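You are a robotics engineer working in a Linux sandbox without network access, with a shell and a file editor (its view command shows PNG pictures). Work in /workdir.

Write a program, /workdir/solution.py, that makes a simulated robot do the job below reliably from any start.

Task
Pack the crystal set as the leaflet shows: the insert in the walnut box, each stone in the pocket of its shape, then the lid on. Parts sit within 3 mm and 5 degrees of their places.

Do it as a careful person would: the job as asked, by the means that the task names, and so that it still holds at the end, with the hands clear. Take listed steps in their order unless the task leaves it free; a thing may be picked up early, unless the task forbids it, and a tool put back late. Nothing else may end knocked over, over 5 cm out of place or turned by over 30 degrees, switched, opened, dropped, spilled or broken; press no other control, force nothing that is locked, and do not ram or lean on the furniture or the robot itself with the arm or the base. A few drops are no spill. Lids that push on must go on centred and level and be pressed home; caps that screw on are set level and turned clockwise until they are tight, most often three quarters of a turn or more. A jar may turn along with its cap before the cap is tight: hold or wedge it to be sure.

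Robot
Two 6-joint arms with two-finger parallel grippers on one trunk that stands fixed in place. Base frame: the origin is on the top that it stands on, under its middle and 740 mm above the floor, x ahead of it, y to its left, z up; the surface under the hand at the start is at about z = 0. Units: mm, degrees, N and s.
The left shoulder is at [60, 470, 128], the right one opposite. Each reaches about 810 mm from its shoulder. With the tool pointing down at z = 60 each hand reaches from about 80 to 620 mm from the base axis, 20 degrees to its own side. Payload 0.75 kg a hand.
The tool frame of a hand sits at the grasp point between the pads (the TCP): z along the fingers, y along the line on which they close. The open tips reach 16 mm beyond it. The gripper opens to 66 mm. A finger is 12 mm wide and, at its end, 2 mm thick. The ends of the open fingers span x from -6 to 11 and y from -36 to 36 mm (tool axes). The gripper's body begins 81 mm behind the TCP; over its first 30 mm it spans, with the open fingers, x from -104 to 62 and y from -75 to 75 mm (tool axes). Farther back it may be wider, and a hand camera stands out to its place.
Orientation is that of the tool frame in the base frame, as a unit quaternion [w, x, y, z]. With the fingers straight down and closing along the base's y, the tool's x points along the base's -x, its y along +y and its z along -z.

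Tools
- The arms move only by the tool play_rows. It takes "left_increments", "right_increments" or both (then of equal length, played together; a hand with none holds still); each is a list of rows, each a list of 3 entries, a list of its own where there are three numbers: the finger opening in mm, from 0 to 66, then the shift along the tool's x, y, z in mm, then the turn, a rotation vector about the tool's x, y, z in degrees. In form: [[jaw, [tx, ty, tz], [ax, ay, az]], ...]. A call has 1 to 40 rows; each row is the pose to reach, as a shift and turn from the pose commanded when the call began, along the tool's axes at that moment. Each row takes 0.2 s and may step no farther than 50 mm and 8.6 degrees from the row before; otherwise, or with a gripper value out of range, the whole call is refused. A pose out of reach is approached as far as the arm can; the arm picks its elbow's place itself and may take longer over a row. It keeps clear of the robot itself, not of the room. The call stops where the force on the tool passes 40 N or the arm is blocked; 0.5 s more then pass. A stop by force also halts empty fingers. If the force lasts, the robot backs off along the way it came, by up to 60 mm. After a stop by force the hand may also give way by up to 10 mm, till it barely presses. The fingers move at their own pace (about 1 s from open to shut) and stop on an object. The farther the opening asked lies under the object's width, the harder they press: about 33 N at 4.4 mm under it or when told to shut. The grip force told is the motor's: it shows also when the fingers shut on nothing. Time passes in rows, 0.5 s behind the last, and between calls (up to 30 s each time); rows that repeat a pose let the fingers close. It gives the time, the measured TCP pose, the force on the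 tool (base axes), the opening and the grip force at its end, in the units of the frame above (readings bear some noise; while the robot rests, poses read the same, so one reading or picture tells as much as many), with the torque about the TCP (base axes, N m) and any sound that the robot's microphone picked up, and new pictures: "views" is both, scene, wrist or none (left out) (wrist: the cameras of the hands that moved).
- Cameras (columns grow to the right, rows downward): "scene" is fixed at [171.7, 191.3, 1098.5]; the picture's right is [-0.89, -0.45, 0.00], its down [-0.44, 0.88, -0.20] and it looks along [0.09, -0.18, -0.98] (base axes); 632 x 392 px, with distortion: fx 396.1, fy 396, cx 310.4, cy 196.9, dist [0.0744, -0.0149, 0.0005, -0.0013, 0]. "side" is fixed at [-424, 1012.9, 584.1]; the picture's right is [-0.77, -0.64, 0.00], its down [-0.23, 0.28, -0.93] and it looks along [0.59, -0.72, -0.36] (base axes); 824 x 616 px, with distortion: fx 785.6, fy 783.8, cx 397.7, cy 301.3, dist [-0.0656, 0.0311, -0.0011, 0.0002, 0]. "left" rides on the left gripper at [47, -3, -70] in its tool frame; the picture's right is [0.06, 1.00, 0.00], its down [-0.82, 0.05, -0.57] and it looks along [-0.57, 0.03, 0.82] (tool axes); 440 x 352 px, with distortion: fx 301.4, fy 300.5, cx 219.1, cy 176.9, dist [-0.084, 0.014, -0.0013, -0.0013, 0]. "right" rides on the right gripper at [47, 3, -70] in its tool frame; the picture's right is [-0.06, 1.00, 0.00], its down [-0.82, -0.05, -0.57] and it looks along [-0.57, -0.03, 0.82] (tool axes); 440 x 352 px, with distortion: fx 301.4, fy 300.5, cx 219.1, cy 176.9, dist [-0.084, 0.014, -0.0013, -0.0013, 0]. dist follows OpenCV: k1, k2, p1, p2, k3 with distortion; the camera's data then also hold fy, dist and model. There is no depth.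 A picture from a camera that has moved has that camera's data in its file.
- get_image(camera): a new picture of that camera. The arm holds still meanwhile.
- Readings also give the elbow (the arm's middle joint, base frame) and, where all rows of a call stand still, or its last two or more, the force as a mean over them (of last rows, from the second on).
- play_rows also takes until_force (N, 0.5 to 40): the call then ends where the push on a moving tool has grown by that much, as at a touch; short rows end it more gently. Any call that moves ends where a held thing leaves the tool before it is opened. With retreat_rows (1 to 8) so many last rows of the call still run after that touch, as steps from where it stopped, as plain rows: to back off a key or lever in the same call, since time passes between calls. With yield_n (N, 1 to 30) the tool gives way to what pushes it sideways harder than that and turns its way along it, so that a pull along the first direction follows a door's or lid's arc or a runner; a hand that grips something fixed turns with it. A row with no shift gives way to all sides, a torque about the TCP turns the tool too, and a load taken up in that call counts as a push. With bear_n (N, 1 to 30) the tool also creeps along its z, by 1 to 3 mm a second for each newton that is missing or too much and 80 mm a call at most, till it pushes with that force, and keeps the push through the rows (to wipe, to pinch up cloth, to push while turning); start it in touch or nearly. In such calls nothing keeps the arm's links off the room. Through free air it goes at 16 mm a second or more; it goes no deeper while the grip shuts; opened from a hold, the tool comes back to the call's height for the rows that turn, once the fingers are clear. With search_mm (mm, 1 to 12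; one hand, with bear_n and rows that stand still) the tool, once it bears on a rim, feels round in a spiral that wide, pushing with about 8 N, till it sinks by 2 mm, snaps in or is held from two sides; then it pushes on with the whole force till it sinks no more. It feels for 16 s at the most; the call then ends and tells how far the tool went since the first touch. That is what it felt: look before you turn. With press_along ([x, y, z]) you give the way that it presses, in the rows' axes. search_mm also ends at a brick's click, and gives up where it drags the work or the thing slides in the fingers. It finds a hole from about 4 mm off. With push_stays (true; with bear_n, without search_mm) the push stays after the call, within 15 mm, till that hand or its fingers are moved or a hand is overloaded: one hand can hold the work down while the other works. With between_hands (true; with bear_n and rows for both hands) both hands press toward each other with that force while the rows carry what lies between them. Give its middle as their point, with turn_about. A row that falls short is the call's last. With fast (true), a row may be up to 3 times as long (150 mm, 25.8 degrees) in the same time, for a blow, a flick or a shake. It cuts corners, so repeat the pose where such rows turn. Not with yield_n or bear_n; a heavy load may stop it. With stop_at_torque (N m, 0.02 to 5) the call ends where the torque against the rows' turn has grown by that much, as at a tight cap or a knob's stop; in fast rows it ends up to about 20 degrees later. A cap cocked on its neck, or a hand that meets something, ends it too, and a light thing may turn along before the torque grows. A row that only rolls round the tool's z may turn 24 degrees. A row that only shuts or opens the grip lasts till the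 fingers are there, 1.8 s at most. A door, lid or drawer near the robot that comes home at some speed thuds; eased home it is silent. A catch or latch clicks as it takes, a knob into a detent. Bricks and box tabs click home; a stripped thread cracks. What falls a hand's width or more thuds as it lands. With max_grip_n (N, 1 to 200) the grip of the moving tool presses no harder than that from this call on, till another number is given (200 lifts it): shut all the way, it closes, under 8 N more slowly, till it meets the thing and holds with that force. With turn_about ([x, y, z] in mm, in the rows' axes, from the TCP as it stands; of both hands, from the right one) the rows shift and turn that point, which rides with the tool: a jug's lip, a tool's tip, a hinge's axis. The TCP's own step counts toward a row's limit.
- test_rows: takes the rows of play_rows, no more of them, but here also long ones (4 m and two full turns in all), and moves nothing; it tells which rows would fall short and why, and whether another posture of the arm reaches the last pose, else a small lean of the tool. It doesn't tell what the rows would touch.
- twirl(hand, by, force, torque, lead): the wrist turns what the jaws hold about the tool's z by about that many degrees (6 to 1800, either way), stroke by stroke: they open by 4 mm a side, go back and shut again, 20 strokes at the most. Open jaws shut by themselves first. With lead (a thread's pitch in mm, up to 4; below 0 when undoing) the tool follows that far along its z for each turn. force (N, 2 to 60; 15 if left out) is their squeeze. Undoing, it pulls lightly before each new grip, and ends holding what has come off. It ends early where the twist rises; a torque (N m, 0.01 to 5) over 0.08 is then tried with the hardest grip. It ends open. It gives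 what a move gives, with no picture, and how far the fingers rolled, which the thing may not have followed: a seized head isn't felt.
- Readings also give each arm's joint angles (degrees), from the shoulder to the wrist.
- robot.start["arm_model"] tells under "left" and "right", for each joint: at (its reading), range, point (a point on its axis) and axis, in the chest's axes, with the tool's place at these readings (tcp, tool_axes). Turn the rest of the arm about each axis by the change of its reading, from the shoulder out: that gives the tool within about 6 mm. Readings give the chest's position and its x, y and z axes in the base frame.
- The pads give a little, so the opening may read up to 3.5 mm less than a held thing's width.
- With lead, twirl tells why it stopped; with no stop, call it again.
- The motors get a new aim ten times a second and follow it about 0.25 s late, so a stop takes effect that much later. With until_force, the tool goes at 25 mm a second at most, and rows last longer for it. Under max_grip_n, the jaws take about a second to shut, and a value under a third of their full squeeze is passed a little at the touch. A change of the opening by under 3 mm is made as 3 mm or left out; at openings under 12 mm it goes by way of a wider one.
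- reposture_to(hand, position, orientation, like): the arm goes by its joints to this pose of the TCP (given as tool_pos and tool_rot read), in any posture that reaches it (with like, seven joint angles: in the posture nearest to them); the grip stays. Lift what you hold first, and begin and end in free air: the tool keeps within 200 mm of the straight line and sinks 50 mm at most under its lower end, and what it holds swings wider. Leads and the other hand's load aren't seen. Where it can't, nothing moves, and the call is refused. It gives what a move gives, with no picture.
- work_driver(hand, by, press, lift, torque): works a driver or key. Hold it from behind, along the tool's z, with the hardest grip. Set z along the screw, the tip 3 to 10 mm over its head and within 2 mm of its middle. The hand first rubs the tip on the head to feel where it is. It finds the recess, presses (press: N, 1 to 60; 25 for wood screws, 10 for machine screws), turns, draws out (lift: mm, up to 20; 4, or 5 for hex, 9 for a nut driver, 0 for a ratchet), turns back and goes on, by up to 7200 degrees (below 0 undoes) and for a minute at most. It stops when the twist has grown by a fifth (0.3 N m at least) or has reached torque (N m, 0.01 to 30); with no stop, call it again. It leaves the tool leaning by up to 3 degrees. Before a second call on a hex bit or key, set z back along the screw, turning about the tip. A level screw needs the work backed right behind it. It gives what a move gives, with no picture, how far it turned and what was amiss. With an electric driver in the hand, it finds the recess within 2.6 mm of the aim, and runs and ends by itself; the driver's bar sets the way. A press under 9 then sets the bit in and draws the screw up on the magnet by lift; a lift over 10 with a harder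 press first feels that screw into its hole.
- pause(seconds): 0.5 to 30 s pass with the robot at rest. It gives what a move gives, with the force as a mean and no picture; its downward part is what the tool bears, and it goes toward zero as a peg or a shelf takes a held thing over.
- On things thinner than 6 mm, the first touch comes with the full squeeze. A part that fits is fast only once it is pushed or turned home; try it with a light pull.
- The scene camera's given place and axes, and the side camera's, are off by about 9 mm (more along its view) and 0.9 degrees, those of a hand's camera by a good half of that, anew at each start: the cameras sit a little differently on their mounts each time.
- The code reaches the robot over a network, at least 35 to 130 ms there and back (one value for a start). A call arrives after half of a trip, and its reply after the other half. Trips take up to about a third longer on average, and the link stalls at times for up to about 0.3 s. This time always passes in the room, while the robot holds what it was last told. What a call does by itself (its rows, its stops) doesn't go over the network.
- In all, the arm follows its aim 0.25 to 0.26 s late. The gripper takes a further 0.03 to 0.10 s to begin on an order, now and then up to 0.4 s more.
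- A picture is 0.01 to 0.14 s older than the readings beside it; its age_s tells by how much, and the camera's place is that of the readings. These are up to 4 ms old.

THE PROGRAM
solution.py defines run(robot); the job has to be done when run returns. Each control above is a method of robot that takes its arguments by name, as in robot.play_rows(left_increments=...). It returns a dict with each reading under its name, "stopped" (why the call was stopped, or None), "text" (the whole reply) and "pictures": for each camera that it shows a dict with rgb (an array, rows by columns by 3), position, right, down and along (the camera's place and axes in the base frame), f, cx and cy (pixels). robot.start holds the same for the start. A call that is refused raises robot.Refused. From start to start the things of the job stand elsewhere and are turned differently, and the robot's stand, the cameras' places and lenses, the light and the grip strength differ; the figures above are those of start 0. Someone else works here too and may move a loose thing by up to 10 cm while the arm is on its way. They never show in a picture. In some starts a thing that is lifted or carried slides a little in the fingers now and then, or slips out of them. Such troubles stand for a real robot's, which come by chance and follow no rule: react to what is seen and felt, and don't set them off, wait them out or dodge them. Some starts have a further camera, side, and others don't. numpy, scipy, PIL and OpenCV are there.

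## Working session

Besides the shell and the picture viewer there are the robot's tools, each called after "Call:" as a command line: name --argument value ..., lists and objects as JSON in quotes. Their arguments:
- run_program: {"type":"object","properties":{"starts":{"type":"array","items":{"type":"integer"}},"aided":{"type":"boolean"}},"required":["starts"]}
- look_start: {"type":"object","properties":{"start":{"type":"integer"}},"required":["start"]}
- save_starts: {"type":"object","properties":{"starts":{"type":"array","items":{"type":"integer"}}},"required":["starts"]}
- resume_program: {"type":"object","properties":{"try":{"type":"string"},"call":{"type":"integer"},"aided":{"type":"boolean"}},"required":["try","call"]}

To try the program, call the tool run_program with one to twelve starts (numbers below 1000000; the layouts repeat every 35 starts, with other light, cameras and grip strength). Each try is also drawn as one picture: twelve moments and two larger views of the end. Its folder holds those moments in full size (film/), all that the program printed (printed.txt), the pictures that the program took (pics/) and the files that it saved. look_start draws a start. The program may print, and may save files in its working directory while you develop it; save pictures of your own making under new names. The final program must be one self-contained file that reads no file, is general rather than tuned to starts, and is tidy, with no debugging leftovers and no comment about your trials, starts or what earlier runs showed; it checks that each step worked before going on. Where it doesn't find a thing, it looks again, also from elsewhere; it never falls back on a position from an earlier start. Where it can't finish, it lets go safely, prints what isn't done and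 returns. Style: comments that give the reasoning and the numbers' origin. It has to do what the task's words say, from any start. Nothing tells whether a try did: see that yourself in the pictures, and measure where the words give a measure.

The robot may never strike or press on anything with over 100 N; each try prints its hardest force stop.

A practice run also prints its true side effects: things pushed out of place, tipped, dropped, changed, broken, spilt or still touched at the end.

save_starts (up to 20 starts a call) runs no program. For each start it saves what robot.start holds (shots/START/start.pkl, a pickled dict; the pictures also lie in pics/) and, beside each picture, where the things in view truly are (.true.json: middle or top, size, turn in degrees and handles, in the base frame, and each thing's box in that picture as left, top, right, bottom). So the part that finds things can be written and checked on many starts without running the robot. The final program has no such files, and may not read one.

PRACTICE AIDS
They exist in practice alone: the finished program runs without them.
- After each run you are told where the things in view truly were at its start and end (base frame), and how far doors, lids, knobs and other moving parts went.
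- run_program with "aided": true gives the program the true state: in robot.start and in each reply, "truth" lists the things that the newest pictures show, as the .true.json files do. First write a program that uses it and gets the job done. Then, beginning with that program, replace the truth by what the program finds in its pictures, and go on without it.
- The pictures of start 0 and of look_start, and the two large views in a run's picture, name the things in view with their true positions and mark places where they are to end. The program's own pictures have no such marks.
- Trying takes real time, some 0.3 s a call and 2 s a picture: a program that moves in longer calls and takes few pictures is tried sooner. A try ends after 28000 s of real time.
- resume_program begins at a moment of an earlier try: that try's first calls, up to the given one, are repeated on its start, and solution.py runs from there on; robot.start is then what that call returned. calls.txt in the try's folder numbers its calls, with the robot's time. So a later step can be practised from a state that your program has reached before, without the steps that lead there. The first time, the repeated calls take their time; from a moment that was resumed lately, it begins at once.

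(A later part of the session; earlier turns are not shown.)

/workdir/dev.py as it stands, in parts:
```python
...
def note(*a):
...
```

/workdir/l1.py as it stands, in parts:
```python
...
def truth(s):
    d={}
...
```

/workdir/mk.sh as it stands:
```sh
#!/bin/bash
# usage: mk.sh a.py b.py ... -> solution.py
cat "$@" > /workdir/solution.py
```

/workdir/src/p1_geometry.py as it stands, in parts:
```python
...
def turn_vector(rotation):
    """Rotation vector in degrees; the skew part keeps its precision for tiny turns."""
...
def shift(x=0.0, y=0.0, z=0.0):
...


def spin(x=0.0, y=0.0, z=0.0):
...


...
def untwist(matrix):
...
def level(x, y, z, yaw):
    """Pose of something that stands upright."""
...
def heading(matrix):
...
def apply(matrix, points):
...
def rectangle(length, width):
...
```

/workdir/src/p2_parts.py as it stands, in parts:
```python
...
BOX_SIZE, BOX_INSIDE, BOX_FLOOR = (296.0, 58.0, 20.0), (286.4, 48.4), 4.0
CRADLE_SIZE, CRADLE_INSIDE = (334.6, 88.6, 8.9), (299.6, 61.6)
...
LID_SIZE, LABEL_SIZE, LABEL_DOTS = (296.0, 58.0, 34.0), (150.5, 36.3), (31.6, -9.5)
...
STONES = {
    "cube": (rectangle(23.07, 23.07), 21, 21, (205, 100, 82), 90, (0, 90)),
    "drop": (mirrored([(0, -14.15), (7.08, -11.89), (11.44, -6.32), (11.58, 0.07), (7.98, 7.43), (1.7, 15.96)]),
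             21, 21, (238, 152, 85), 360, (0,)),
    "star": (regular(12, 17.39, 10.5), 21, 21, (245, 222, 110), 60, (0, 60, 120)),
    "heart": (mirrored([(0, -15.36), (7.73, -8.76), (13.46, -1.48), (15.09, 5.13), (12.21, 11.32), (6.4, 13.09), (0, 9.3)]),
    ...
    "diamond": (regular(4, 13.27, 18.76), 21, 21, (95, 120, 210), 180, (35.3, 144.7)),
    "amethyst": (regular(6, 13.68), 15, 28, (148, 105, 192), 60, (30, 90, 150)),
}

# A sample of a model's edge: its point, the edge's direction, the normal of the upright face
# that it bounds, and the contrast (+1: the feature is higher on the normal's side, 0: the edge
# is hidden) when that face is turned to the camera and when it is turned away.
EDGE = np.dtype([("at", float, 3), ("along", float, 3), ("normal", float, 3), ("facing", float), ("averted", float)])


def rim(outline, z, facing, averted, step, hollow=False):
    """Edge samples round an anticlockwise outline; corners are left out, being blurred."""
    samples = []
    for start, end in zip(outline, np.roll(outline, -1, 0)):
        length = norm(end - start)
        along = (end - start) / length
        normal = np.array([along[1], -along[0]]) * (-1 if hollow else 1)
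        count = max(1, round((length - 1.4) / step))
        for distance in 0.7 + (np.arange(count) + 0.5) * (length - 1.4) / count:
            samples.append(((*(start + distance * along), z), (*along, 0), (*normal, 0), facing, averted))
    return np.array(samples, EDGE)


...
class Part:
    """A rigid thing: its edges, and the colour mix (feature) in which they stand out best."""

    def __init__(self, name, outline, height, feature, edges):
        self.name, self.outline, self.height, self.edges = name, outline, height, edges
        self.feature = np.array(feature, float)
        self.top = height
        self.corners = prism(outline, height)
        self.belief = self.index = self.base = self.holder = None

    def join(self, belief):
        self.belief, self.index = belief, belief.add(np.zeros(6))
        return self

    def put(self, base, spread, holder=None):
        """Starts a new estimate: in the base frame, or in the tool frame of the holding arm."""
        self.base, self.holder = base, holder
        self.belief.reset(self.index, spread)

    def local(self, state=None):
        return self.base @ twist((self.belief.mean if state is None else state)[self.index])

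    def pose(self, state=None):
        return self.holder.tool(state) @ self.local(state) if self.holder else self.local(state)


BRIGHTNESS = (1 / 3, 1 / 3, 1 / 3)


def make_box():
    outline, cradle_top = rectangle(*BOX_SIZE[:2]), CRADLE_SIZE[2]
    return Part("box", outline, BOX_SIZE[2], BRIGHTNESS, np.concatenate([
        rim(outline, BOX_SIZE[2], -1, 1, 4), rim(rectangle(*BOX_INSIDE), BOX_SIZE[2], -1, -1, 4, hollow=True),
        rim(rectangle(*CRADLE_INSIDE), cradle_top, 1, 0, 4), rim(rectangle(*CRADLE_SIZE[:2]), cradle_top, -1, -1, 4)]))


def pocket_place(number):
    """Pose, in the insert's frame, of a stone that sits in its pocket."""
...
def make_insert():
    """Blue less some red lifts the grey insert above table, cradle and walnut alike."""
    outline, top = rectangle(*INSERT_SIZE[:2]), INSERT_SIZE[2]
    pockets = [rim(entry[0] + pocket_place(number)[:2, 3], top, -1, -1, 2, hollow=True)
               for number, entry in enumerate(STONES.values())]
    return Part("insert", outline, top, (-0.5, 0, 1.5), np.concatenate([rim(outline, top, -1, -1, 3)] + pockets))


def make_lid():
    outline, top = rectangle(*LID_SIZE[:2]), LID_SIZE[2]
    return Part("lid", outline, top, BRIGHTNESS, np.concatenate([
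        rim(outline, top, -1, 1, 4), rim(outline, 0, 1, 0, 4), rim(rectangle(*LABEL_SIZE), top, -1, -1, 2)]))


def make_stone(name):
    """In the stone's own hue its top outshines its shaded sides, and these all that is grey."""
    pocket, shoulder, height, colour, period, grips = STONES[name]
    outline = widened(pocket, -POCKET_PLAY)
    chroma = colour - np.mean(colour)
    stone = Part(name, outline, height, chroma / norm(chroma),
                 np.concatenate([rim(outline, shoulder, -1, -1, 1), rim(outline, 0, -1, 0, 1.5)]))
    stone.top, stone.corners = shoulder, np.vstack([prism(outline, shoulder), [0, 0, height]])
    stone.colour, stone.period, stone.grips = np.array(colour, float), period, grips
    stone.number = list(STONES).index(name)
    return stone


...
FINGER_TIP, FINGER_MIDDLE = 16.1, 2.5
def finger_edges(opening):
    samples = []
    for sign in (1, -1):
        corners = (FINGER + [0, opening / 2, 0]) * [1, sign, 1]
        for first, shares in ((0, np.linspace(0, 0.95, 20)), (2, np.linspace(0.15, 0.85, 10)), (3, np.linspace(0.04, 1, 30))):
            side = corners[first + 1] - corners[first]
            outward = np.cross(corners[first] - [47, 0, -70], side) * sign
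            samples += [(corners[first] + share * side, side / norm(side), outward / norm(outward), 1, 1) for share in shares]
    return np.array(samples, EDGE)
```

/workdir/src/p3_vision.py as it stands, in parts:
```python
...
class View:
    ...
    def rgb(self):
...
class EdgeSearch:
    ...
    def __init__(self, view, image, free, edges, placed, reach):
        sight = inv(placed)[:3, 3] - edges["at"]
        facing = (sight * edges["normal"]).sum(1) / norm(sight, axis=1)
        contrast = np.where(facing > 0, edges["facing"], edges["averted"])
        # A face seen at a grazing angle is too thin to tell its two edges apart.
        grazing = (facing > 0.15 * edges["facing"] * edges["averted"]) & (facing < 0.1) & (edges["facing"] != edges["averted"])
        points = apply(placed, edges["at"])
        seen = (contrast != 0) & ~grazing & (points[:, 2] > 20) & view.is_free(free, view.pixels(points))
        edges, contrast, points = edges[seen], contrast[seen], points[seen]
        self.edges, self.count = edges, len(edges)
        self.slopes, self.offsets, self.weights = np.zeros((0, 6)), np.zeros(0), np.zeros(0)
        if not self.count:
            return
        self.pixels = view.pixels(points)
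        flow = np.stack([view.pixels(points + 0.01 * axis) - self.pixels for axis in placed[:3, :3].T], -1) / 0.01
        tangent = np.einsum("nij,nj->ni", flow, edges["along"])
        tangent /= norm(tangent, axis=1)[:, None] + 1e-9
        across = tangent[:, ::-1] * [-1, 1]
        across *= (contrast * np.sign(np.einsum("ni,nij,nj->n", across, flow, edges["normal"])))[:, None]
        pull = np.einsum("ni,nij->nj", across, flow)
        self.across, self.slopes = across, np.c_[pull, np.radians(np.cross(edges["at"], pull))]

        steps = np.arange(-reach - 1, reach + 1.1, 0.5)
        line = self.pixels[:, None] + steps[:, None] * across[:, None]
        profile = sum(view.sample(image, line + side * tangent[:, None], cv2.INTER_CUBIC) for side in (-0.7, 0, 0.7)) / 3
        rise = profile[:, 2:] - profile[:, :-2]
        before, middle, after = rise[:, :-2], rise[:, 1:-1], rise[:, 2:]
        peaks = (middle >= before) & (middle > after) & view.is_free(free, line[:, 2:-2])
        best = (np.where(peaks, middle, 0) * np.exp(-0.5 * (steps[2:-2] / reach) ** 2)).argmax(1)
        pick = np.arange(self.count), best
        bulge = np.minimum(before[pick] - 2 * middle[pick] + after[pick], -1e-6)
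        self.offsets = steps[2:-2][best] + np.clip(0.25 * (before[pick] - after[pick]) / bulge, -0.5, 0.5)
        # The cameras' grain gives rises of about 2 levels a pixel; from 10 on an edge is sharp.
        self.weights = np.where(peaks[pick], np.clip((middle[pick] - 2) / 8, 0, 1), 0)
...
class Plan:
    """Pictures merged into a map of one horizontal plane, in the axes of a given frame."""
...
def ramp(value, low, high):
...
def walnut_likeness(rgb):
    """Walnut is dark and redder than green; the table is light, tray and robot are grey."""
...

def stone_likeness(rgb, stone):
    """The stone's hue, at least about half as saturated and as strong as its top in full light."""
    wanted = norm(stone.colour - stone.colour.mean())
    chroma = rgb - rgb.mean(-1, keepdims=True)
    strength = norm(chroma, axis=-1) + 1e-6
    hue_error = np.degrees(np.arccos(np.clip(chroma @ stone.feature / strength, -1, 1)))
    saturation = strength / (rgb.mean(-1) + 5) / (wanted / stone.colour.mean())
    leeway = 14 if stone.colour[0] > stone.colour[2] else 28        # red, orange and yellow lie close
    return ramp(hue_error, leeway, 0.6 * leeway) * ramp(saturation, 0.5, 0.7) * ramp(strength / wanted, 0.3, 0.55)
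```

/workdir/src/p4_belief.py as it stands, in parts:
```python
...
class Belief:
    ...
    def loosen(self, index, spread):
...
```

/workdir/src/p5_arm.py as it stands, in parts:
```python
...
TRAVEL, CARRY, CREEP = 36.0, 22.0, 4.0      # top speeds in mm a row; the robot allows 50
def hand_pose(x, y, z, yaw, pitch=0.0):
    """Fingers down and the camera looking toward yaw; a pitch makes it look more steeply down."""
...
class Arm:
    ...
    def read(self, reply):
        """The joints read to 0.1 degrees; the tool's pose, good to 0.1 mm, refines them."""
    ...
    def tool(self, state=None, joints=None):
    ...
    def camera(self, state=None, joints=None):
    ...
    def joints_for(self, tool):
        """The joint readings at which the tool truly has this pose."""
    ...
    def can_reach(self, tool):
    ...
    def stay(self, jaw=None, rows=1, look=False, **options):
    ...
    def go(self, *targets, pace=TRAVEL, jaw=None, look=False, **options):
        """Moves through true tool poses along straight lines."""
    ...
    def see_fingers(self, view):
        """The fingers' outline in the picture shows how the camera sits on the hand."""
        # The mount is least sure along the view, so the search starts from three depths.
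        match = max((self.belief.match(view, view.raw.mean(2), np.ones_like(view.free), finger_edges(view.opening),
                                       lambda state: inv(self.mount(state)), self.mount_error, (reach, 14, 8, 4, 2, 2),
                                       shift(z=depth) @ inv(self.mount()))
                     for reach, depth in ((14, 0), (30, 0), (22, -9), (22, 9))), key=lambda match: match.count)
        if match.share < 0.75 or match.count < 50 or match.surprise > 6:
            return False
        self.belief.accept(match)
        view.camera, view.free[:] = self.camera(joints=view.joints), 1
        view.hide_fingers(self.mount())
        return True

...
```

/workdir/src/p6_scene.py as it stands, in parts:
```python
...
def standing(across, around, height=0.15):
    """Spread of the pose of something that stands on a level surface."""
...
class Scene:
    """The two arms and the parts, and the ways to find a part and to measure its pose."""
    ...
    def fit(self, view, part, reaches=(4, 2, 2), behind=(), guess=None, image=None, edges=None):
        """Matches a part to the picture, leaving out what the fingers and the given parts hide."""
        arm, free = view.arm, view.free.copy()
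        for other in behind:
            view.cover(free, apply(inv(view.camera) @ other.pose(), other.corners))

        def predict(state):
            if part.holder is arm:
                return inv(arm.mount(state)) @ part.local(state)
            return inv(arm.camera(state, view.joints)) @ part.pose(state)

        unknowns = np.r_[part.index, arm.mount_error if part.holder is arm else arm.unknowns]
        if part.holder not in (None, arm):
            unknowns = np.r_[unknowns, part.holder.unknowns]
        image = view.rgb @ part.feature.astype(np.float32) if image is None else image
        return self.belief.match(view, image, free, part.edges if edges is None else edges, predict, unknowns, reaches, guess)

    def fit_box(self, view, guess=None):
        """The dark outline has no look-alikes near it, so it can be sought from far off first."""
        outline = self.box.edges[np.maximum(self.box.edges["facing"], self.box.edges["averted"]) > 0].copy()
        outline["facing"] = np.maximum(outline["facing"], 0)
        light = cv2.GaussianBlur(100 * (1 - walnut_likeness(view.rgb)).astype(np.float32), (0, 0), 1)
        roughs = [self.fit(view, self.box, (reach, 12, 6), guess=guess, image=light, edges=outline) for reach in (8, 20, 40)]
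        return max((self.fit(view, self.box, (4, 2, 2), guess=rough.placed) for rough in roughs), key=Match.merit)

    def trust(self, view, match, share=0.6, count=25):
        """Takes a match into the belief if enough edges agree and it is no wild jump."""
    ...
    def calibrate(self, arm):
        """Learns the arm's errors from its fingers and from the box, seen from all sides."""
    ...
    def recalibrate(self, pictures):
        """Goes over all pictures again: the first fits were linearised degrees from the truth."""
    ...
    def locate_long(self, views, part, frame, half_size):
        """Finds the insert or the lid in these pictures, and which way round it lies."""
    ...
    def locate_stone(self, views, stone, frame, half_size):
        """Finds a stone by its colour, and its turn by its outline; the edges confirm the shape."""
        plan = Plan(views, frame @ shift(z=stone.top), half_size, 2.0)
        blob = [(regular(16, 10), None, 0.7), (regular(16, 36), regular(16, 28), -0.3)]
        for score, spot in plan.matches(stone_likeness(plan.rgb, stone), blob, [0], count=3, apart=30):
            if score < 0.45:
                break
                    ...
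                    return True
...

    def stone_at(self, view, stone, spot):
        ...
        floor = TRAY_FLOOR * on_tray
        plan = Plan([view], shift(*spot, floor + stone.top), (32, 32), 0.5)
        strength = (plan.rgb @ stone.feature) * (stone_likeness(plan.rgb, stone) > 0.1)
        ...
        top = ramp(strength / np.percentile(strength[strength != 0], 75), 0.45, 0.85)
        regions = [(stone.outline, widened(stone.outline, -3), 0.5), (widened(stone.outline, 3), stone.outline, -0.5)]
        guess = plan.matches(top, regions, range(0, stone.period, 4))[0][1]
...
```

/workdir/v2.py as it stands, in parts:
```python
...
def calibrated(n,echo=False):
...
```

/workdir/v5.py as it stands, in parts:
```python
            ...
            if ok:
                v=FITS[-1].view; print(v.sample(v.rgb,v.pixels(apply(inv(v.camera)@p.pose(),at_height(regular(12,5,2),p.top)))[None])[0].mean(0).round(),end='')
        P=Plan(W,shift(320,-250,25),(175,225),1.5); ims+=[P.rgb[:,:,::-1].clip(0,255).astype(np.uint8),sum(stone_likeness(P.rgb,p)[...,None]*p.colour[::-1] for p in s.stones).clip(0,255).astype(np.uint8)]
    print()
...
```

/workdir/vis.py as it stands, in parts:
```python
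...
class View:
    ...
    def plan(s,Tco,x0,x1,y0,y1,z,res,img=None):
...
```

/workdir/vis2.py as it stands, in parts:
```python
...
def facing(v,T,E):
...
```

```bash
cd /workdir && python - <<'E'
s=open('src/p2_parts.py').read()
s=s.replace("13.68), 15, 28","13.68), 15.7, 28")
a=s.index("# A sample of a model's edge"); b=s.index("def rim(")
s=s[:a]+'''# A sample of a model's edge: its point, the edge's direction, the normal of the upright face
# that it bounds, and the mix of red, green and blue that rises along that normal, once for when
# the face is turned to the camera and once for when it is turned away.
EDGE = np.dtype([(name, float, 3) for name in ("at", "along", "normal", "facing", "averted")])
LIGHTER, DARKER, HIDDEN = np.full(3, 1 / 3), np.full(3, -1 / 3), np.zeros(3)


'''+s[b:]
s=s.replace('''    """A rigid thing: its edges, and the colour mix (feature) in which they stand out best."""''','''    """A rigid thing: its shape, its edges and the estimate of its pose."""''')
s=s.replace("height, feature, edges):","height, edges):").replace("        self.feature = np.array(feature, float)\n","").replace("BRIGHTNESS = (1 / 3, 1 / 3, 1 / 3)\n\n\n","")
s=s.replace("BRIGHTNESS, ","").replace("(-0.5, 0, 1.5), ","").replace("chroma / norm(chroma),\n                 np.concatenate([rim(outline, shoulder, -1, -1, 1), rim(outline, 0, -1, 0, 1.5)]))","np.concatenate([rim(outline, shoulder, DARKER, -hue, 1), rim(outline, 0, -hue, HIDDEN, 1.5)]))")
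s=s.replace("    chroma = colour - np.mean(colour)\n","    hue = colour - np.mean(colour)\n    hue /= norm(hue)\n").replace("stone.colour, stone.period, stone.grips = np.array(colour, float), period, grips","stone.hue, stone.period, stone.grips = hue, period, grips")
s=s.replace('''"""In the stone's own hue its top outshines its shaded sides, and these all that is grey."""''','''"""A stone's top is lighter than its sides, and its own hue sets it off from all else."""''')
s=s.replace("BOX_SIZE[2], -1, 1, 4), rim(rectangle(*BOX_INSIDE), BOX_SIZE[2], -1, -1, 4, hollow=True),","BOX_SIZE[2], DARKER, LIGHTER, 4), rim(rectangle(*BOX_INSIDE), BOX_SIZE[2], DARKER, DARKER, 4, hollow=True),")
s=s.replace("cradle_top, 1, 0, 4)","cradle_top, LIGHTER, HIDDEN, 4)").replace("cradle_top, -1, -1, 4)","cradle_top, DARKER, DARKER, 4)")
s=s.replace("top, -1, -1, 2, hollow=True)","top, DARKER, DARKER, 2, hollow=True)").replace("rim(outline, top, -1, -1, 3)","rim(outline, top, DARKER, (0.5, 0, -1.5), 3)")
s=s.replace("rim(outline, top, -1, 1, 4), rim(outline, 0, 1, 0, 4), rim(rectangle(*LABEL_SIZE), top, -1, -1, 2)","rim(outline, top, DARKER, LIGHTER, 4), rim(outline, 0, LIGHTER, HIDDEN, 4), rim(rectangle(*LABEL_SIZE), top, DARKER, DARKER, 2)")
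s=s.replace("outward / norm(outward), 1, 1) for share in shares]","outward / norm(outward), LIGHTER, LIGHTER)\n                        for share in shares]")
open('src/p2_parts.py','w').write(s)
s=open('src/p3_vision.py').read()
s=s.replace('np.where(facing > 0, edges["facing"], edges["averted"])','np.where(facing[:, None] > 0, edges["facing"], edges["averted"])')
a=s.index("        grazing = "); b=s.index("        points = apply(placed")
s=s[:a]+'''        opposed = (edges["facing"] * edges["averted"]).sum(1) < -0.01
        grazing = (facing > -0.15 * opposed) & (facing < 0.08) & (edges["facing"] != edges["averted"]).any(1)
'''+s[b:]
s=s.replace("(contrast != 0) &","contrast.any(1) &").replace('''(contrast * np.sign(np.einsum("ni,nij,nj->n", across, flow, edges["normal"])))[:, None]''','''np.sign(np.einsum("ni,nij,nj->n", across, flow, edges["normal"]))[:, None]''')
s=s.replace("rise = profile[:, 2:] - profile[:, :-2]",'rise = np.einsum("nsc,nc->ns", profile[:, 2:] - profile[:, :-2], contrast)')
s=s[:s.index("def stone_likeness")]+'''def hue_likeness(rgb, stone):
    """Red, orange and yellow lie only 25 degrees apart; the other hues have more room."""
    chroma = rgb - rgb.mean(-1, keepdims=True)
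    error = np.degrees(np.arccos(np.clip(chroma @ stone.hue / (norm(chroma, axis=-1) + 1e-6), -1, 1)))
    leeway = 20 if stone.hue[0] > 0.4 else 30
    return ramp(error, leeway, 0.6 * leeway)


def stone_likeness(plan, stone):
    """The stone's hue, and clearly more of it than in the 70 mm of ground round about."""
    strength = plan.rgb @ stone.hue
    ground = cv2.medianBlur(np.clip(np.where(plan.seen, strength, 40), 0, 255).astype(np.uint8), int(35 / plan.cell) * 2 + 1)
    return hue_likeness(plan.rgb, stone) * ramp(strength - ground, 12, 28)


'''
open('src/p3_vision.py','w').write(s)
s=open('src/p5_arm.py').read(); s=s.replace("view.raw.mean(2), np.ones_like","view.raw, np.ones_like"); open('src/p5_arm.py','w').write(s)
s=open('src/p6_scene.py').read()
s=s.replace("view.rgb @ part.feature.astype(np.float32) if image","view.rgb if image")
a=s.index("        outline = self.box.edges[np.maximum"); b=s.index("        roughs =")
s=s[:a]+'''        outline = np.concatenate([rim(self.box.outline, BOX_SIZE[2], HIDDEN, LIGHTER, 4),
                                  rim(rectangle(*CRADLE_INSIDE), CRADLE_SIZE[2], LIGHTER, HIDDEN, 4)])
        light = cv2.GaussianBlur(np.dstack([100 * (1 - walnut_likeness(view.rgb))] * 3).astype(np.float32), (0, 0), 1)
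'''+s[b:]
s=s.replace("stone_likeness(plan.rgb, stone), blob","stone_likeness(plan, stone), blob")
a=s.index("        plan = Plan([view], shift(*spot, floor"); b=s.index("        regions = [(stone.outline")
s=s[:a]+'''        plan = Plan([view], shift(*spot, floor + stone.top), (36, 36), 0.5)
        likeness, light = stone_likeness(plan, stone) * plan.seen, plan.rgb.mean(2)
        if (likeness > 0.5).sum() < 100:
            return False
        # The sides get about half the light of the top.
        top = likeness * ramp(light / np.percentile(light[likeness > 0.5], 75), 0.55, 0.8)
'''+s[b:]
open('src/p6_scene.py','w').write(s)
s=open('v5.py').read(); s=s.replace("sum(stone_likeness(P.rgb,p)[...,None]*p.colour[::-1]","sum(stone_likeness(P,p)[...,None]*np.array(STONES[p.name][3])[::-1]").replace("; print(v.sample","#").replace("            if ok:\n","            if 0:\n"); open('v5.py','w').write(s)
E
python v5.py
```

```text
006_start6 [278.63  57.03  -0.01] -90.65 [-0.36  0.46 -0.71 -0.32 -1.64 -0.43] [-0.56  0.41 -0.43 -0.93  1.19 -1.08]
[0.82, 0.62, 0.62]   insert [ 5.4 -5.1] 0.0 -0.6 418 1.0;[0.54, 0.48, 0.39]   lid [ 6.7 -4.4] 0.0 -0.3 347 0.92;   cube [ 0.9 -4.2] 4.0 -0.8 93 1.0;   drop [ 1.8 -4. ] 4.0 -1.2 79 1.0;   star [ 0.6 -3. ] 4.1 -0.7 91 0.94;   heart [ 2.6 -5.5] 3.9 -0.7 82 1.0;   oval [ 1.6 -2.8] 3.9 -0.5 80 1.0;   diamond [ 0.7 -3.5] 3.9 -1.0 70 1.0;   amethyst [ 1.9 -4.3] 4.1 0.8 87 1.0;
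006_start9 [221.48 -40.36  -0.02] -89.39 [ 1.95 -0.88  0.36 -4.62  2.23  3.98] [-0.85 -1.09  1.04  3.26 -0.58 -1.47]
[0.66, 0.66, 0.59]   insert [-4.2 -0.7] 0.1 0.9 268 0.66;[0.71, 0.4, 0.35]   lid [-8.8 -2.2] 0.0 0.4 397 1.0;
006_start15 [222.3  108.92  -0.1 ] -89.87 [-0.18  0.8  -0.77  1.17  1.5   3.5 ] [ 1.03  0.63 -0.65 -3.44  1.04  1.22]
[0.84, 0.65, 0.63]   insert [-1.   1.8] -0.0 0.2 160 0.57;[0.77, 0.57, 0.42]   lid [-1.6  3.1] 0.0 0.4 271 1.0;   cube [-0.9 -0.5] 3.9 -0.5 106 1.0;   drop [-1.4 -1.2] 4.1 -1.7 68 1.0;   star [-1.2 -1. ] 4.0 -0.1 88 0.98;   heart [ 0.5 -0.6] 3.9 -1.3 80 1.0;   oval [-0.7 -0.8] 4.1 0.8 67 1.0;   diamond [-1.4 -0.4] 3.8 -0.4 96 1.0;   amethyst [-0.2 -0.3] 4.1 -0.6 83 0.95;
```

```bash
cd /workdir && cat > x2.py <<'E'
def grasp(x,y,z,yaw,pitch=0): return hand_pose(x,y,z,yaw,pitch)@shift(-FINGER_MIDDLE,0,-FINGER_TIP)
def err(A,B): return np.r_[A[:3,3]-B[:3,3],turn_vector(A[:3,:3]@B[:3,:3].T)]
def F(a): return np.array(a.reply[a.side+'_force'])
def settle(a,goal,held=np.eye(4),tol=.5,tz=1,tries=6,tag=''):
    for k in range(tries):
        e=err(a.tool()@held,goal); note('    settle',tag,k,e)
        if norm(e[:2])<tol and abs(e[2])<tz and norm(e[3:])<.6: return True
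        a.go(goal@inv(held),pace=CREEP)
def pick(s,a,p,G,opening,force):
    for h in(70,25):
        v=a.go(shift(z=h)@p.pose()@G,jaw=opening,look=True); s.belief.loosen(p.index,standing(.5,.5,0)); s.trust(v,s.fit(v,p))
    a.go(p.pose()@G,pace=8); settle(a,p.pose()@G,tol=1,tag='pick')
    v=a.stay(look=True); s.trust(v,s.fit(v,p))
    a.stay(0,rows=2,max_grip_n=force); note('  grip',p.name,a.opening,a.reply[a.side+'_grip_force'],F(a),err(a.tool(),p.pose()@G))
    p.put(inv(a.tool())@p.pose(),(1.5,1.5,1,1,1,3),a)
    v=a.go(shift(z=30)@a.tool(),pace=8,look=True); s.trust(v,s.fit(v,p,(6,3,2,2))); note('  inhand',a.opening,untwist(p.local()@G)); a.see=v
def experiment(robot):
    s=Scene(robot); L,R=s.left,s.right
    R.go(hand_pose(240,-400,220,20)); pl=s.calibrate(L)
    W=[L.go(hand_pose(*p),look=True) for p in [(250,60,240,0,10),(200,220,240,0,10),(250,390,240,0,10),(260,540,240,10,10)]]
    L.go(hand_pose(240,400,220,-20)); pr=s.calibrate(R); s.recalibrate({L:pl,R:pr})
    WR=[R.go(hand_pose(*p),look=True) for p in [(170,-160,200,0,12),(230,-290,200,0,12)]]
    R.go(hand_pose(240,-400,220,20))
    for v in W: v.camera=L.camera(joints=v.joints)
    print([s.locate_long(W,p,shift(350,250),(350,450)) for p in(s.insert,s.lid)],[s.locate_stone(WR,p,shift(320,-250),(250,250)) for p in s.stones])
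    I=s.insert; goal=s.box.pose()@shift(z=BOX_FLOOR)
    G=[g for g in(grasp(0,0,13,0),grasp(0,0,13,180)) if L.can_reach(I.pose()@g) and L.can_reach(goal@g)][0]
    pick(s,L,I,G,66,15)
    Hd=inv(I.local()); L.go(level(*I.pose()[:2,3],55,heading(I.pose()))@Hd,level(280,250,55,heading(I.pose()))@Hd,level(280,250,55,-90)@Hd,pace=CARRY)
    for h in(60,35,21):
        v=L.go(shift(z=h)@goal@inv(I.local()),pace=CARRY,look=True); s.belief.loosen(I.index,[.2]*6); s.trust(v,s.fit(v,I)); s.trust(v,s.fit(v,s.box,behind=[I])); goal=s.box.pose()@shift(z=BOX_FLOOR)
    settle(L,shift(z=20)@goal,I.local(),tag='hover')
    for h in(17,14,10,5,0,-3):
        L.go(shift(z=h)@goal@inv(I.local()),pace=CREEP); note('  down',h,err(I.pose(),goal),F(L),L.reply['left_torque'])
    v=L.stay(look=True); s.belief.loosen(I.index,[1]*6); s.trust(v,s.fit(v,I)); note('  end',err(I.pose(),goal))
    L.stay(60,rows=3); I.put(goal,(1,1,3,2,1,1))
    for h in(60,160):
        v=L.go(shift(z=h)@goal@G,pace=15,look=True); s.trust(v,s.fit(v,I)); s.trust(v,s.fit(v,s.box,behind=[I])); note('  insert',untwist(inv(s.box.pose())@I.pose()))
    L.go(hand_pose(240,400,220,-20))
    done=[]
    for p in s.stones[::-1]:
        tgt=lambda: I.pose()@pocket_place(p.number)
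        opts=[]
        for ang in p.grips:
            for fl in(0,180):
                for sym in range(0,360,p.period):
                    g=grasp(0,{'drop':-3,'heart':4.5}.get(p.name,0),9.5,ang-90+fl); P=[p.pose()@g,tgt()@spin(z=sym)@g]
                    if all(R.can_reach(shift(z=h)@t) for t in P for h in(0,70)): opts.append((sum(abs(R.joints_for(t)[5]) for t in P),g,sym))
        if not opts: note('unreachable',p.name); continue
        _,G,sym=min(opts,key=lambda o:o[0]); note('STONE',p.name,sym)
        R.go(shift(z=110)@p.pose()@G); pick(s,R,p,G,48,20)
        R.go(level(*p.pose()[:2,3],62,heading(p.pose()))@inv(p.local()),pace=CARRY)
        for h in(45,22,11):
            goal=tgt()@spin(z=sym); v=R.go(shift(z=h)@goal@inv(p.local()),pace=CARRY,look=True); s.belief.loosen(p.index,[.2]*6); s.trust(v,s.fit(v,p)); s.trust(v,s.fit(v,I,behind=[p]+done))
        goal=tgt()@spin(z=sym); settle(R,shift(z=10.5)@goal,p.local(),tag='hover')
        for h in(6,3,0,-2):
            R.go(shift(z=h)@goal@inv(p.local()),pace=CREEP); note('  down',h,err(p.pose(),goal),F(R))
        v=R.stay(look=True); s.belief.loosen(p.index,[1]*6); s.trust(v,s.fit(v,p)); s.trust(v,s.fit(v,I,behind=[p]+done)); note('  end',untwist(inv(tgt()@spin(z=sym))@p.pose()))
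        R.stay(R.opening+9,rows=3); p.put(goal,(1,1,3,2,2,3))
        v=R.go(shift(z=45)@R.tool(),pace=12,look=True); s.trust(v,s.fit(v,I,behind=[p]+done)); s.trust(v,s.fit(v,p,edges=p.edges[p.edges['at'][:,2]>1])); note('  placed',untwist(inv(tgt()@spin(z=sym))@p.pose())); done.append(p)
        R.go(shift(z=50)@R.tool())
    R.go(hand_pose(240,-400,220,20))
E
./mk.sh src/p*.py dev.py x2.py; python -c "
from l1 import truth
for s in (17,3,10): print(s,[(k,truth(s)[k]['centre'],truth(s)[k]['yaw']) for k in ('walnut box','pocket insert')])"
```

```text
17 [('walnut box', [224.0, -40.0, 10.0], -90.0), ('pocket insert', [185.0, 260.0, 11.0], 9.0)]
3 [('walnut box', [224.0, 60.0, 10.0], -90.0), ('pocket insert', [327.0, 84.0, 11.0], -89.0)]
10 [('walnut box', [274.0, 60.0, 10.0], -90.0), ('pocket insert', [398.0, 76.0, 11.0], -84.0)]
```

Call:
run_program --starts '[17]' --aided true

```text
start 17: the program crashed; ended at 356 s after 223 calls; force stops 3, the hardest at 47 N; side effects: none; picture: runs/007_start17/film.png
truly, at the start (base frame, mm): pocket insert middle [185.0, 260.0, 11.0], turned 9.0 degrees; jasper cube middle [312.0, -417.0, 15.0], turned -98.0 degrees; carnelian drop middle [284.0, -328.0, 15.0], turned -43.0 degrees; calcite star middle [197.0, -368.0, 15.0], turned -103.0 degrees; aventurine heart middle [398.0, -377.0, 15.0], turned -148.0 degrees; amazonite oval middle [224.0, -304.0, 15.0], turned -53.0 degrees; lapis diamond middle [254.0, -392.0, 15.0], turned -138.0 degrees; amethyst point middle [341.0, -353.0, 18.0], turned -93.0 degrees; walnut lid middle [384.0, 390.0, 17.0], turned -12.0 degrees; leaflet middle [521.0, -9.0, 133.0], turned -89.0 degrees; walnut box middle [224.0, -40.0, 10.0], turned -90.0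 degrees; sorting tray middle [298.0, -373.0, 5.0], turned -113.0 degrees; barrel bead middle [208.0, -559.0, 22.0], turned -90.0 degrees
truly, at the end (base frame, mm): pocket insert middle [219.0, -39.0, 24.0], turned -90.0 degrees; jasper cube middle [312.0, -417.0, 15.0], turned -98.0 degrees; carnelian drop middle [227.0, 38.0, 39.0], turned -105.0 degrees; calcite star middle [330.0, -5.0, 11.0], turned 169.0 degrees; aventurine heart middle [223.0, -39.0, 36.0], turned -90.0 degrees; amazonite oval middle [224.0, -79.0, 36.0], turned -90.0 degrees; lapis diamond middle [225.0, -119.0, 35.0], turned -90.0 degrees; amethyst point middle [226.0, -160.0, 39.0], turned -32.0 degrees; walnut lid middle [384.0, 390.0, 17.0], turned -12.0 degrees; walnut box middle [223.0, -39.0, 10.0], turned -90.0 degrees; leaflet middle [521.0, -9.0, 133.0], turned -89.0 degrees; sorting tray middle [298.0, -373.0, 5.0], turned -113.0 degrees
[True, True] [False, True, True, True, True, True, True]
calls 224 pics 89 real 418 sim 355.7
Traceback (most recent call last):
  File "solution.py", line 920, in run
    try: (globals().get('experiment') or _real_run)(r)
         ~~~~~~~~~~~~~~~~~~~~~~~~~~~~~~~~~~~~~~~~~~^^^
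  File "solution.py", line 971, in experiment
    g=grasp(0,{'drop':-3,'heart':4.5}.get(p.name,0),9.5,ang-90+fl); P=[p.pose()@g,tgt()@spin(z=sym)@g]
                                                                       ~~~~~~^^
  File "solution.py", line 219, in pose
    return self.holder.tool(state) @ self.local(state) if self.holder else self.local(state)
                                                                           ~~~~~~~~~~^^^^^^^
  File "solution.py", line 216, in local
    return self.base @ twist((self.belief.mean if state is None else state)[self.index])
           ~~~~~~~~~~^~~~~~~~~~~~~~~~~~~~~~~~~~~~~~~~~~~~~~~~~~~~~~~~~~~~~~~~~~~~~~~~~~~
ValueError: matmul: Input operand 0 does not have enough dimensions (has 0, gufunc core with signature (n?,k),(k,m?)->(n?,m?) requires 1)
```

```bash
cd /workdir
sed -n '/grip insert/,/STONE diamond/p' runs/007_start17/notes.txt | cut -c1-150
```

```text
  grip insert 46.2 14.1 [ 0.3 -0.5  0.8] [-0.88 -2.43  0.97 -0.11 -0.46 -0.23]
   fit259 c41 l insert n=262 sh=0.93/0.79 su=1.5 [ 0.02 -2.19 -0.13  0.11 -0.23 -0.02]
  inhand 46.2 [-1.15  0.02  1.09 -0.3   0.2  -0.2 ]
   fit260 c44 l insert n=267 sh=0.95/0.89 su=0.7 [-0.13 -0.04  0.08 -0.01  0.03 -0.03]
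   fit261 c44 l box n=0 sh=0.00/1.00 su=0.0 [ 0.  0.  0. -0. -0.  0.]
   fit262 c45 l insert n=268 sh=0.95/0.91 su=0.4 [-0.04 -0.04  0.04 -0.07  0.03 -0.  ]
   fit263 c45 l box n=0 sh=0.00/1.00 su=0.0 [-0.  0.  0. -0. -0. -0.]
   fit264 c46 l insert n=279 sh=0.99/0.96 su=0.8 [-0.09  0.03  0.12  0.06  0.07  0.03]
   fit265 c46 l box n=0 sh=0.00/1.00 su=0.0 [-0.  0.  0.  0.  0. -0.]
    settle hover 0 [-3.98 -1.22 -1.42  0.66 -0.45 -0.07]
    settle hover 1 [-5.   -1.15 -3.17  0.55 -0.19 -0.36]
    settle hover 2 [-5.   -1.15 -3.17  0.55 -0.19 -0.36]
    settle hover 3 [-5.   -1.16 -3.08  0.55 -0.19 -0.36]
    settle hover 4 [-5.   -1.16 -3.08  0.55 -0.19 -0.36]
    settle hover 5 [-5.01 -1.24 -2.95  0.48 -0.17 -0.35]
  down 17 [-5.06 -1.2  16.8   0.38 -0.24 -0.36] [ 1.8 -5.9  5.8] [0.26, 0.18, -0.01]
  down 14 [-4.91 -1.59 16.79  0.27 -0.24 -0.35] [ 1.2 -3.   3.6] [0.25, 0.08, 0.01]
  down 10 [-4.6  -1.92 16.74 -0.29 -0.34 -0.36] [-1.8  8.5  8.6] [-0.16, 0.01, 0.05]
  down 5 [-4.51 -2.53 16.5  -0.41 -0.35 -0.36] [-2.3  7.2 17.8] [0.25, 0.16, 0.06]
  down 0 [-3.98 -4.03 15.16 -0.93 -0.57 -0.29] [-3.3  8.4 20.4] [0.25, 0.28, -0.01]
  down -3 [-3.57 -5.98 12.1  -1.5  -0.66 -0.26] [-3.5  9.8 20.5] [0.21, 0.08, 0.02]
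   fit266 c59 l insert n=264 sh=0.97/0.92 su=5.9 [-2.8  -0.07  4.98 -0.31  1.47  0.  ]
  end [-3.58 -3.27 16.46 -0.04 -0.36 -0.26]
   fit267 c61 l insert n=142 sh=0.45/0.05 su=1.1 [ 1.23  0.11 -1.51 -0.49 -0.18 -0.09]
   fit268 c61 l box n=110 sh=0.85/0.69 su=1.6 [ 0.2   0.81  0.51  0.06 -0.02 -0.07]
  insert [-0.5   0.09  4.02 -0.    0.01 -0.05]
   fit269 c62 l insert n=167 sh=0.54/0.06 su=4.1 [ 4.   -0.19 -7.77 -1.14  0.37  0.07]
   fit270 c62 l box n=115 sh=0.79/0.65 su=0.2 [ 0.02  0.04 -0.03 -0.01  0.   -0.01]
  insert [-0.52  0.09  4.01 -0.    0.01 -0.06]
STONE amethyst 180
   fit271 c65 r amethyst n=80 sh=1.00/1.00 su=2.0 [-0.21 -1.21  0.7   0.    0.04 -1.3 ]
   fit272 c66 r amethyst n=80 sh=1.00/1.00 su=0.9 [ 0.02 -0.31  0.14  0.02  0.07 -0.32]
    settle pick 0 [ 0.91  0.74  0.17  0.09 -0.03  0.35]
    settle pick 1 [ 0.64 -0.17 -0.43  0.09  0.04 -0.23]
   fit273 c69 r amethyst n=80 sh=1.00/1.00 su=1.3 [ 0.22 -0.26  0.15  0.03  0.07 -0.09]
  grip amethyst 20.8 17.9 [ 1.3  1.  -0.1] [-0.09 -0.43 -0.77  0.04  0.01 -0.13]
   fit274 c71 r amethyst n=51 sh=1.00/1.00 su=1.2 [-0.42 -0.23  0.51  0.52  0.83  0.05]
  inhand 20.8 [-0.23 -0.12 -1.24 -0.48  0.83 -0.18]
   fit275 c73 r amethyst n=47 sh=0.90/0.63 su=0.7 [ 0.08  0.   -0.18  0.04 -0.02  0.19]
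   fit276 c73 r insert n=159 sh=0.46/0.10 su=1.2 [-1.13 -0.91 -0.38  0.3   0.22  0.01]
   fit277 c74 r amethyst n=44 sh=0.85/0.37 su=0.8 [ 0.   -0.11 -0.12  0.14  0.05 -0.01]
   fit278 c74 r insert n=115 sh=0.40/0.09 su=0.8 [-0.58 -0.83  0.2   0.63 -0.04 -0.09]
   fit279 c75 r amethyst n=40 sh=0.77/0.44 su=0.4 [ 0.04  0.01 -0.08  0.07  0.11 -0.02]
   fit280 c75 r insert n=87 sh=0.34/0.04 su=0.9 [-0.11 -0.33  1.24  1.46 -0.2  -0.07]
    settle hover 0 [ 0.84  0.61  2.82 -0.08  0.15  0.09]
    settle hover 1 [ 1.7   0.44  2.16 -0.18 -0.32  0.03]
    settle hover 2 [ 1.68  0.52  2.18 -0.06 -0.15 -0.  ]
    settle hover 3 [ 1.71  0.5   2.2  -0.02 -0.16  0.05]
    settle hover 4 [ 1.82  0.55  2.15  0.02 -0.19  0.04]
    settle hover 5 [ 1.82  0.63  2.15  0.03 -0.19  0.04]
  down 6 [ 1.91  0.71 12.67  0.17 -0.25  0.03] [ 0.3 -6.1 22. ]
  down 3 [ 2.06  0.8  12.64  0.32 -0.35 -0.05] [-3.1 -9.4 29.7]
  STOP 84 stopped in row 2 (right hand): the force on the tool passed its limit at 44 N (the readings are from after the stop); the commanded pose is 
  down 0 [ 2.27  0.95 12.77  0.84 -0.59 -0.12] [0.1 1.1 1.6]
  STOP 85 stopped in row 8 (right hand): the force on the tool passed its limit at 46 N (the readings are from after the stop); the commanded pose is 
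  down -2 [ 2.72  1.23 12.99  1.07 -0.85  0.02] [-0.6  0.7  2. ]
   fit281 c86 r amethyst n=42 sh=0.81/0.38 su=0.3 [-0.06  0.03 -0.02  0.09  0.26 -0.08]
   fit282 c86 r insert n=93 sh=0.35/0.04 su=1.1 [ 0.79  1.    1.24 -0.25  0.24  0.11]
  end [ 1.18 -2.7  13.04 -0.76 -0.82 -0.06]
   fit283 c88 r insert n=212 sh=0.48/0.09 su=1.7 [-1.76 -0.89 -0.5   0.77  0.06 -0.49]
   fit284 c88 r amethyst n=34 sh=0.52/0.13 su=1.7 [-0.12  0.34  3.44 -0.02 -2.15 -1.52]
  placed [ 0.  0.  0.  0. -0. -0.]
STONE diamond 180
```

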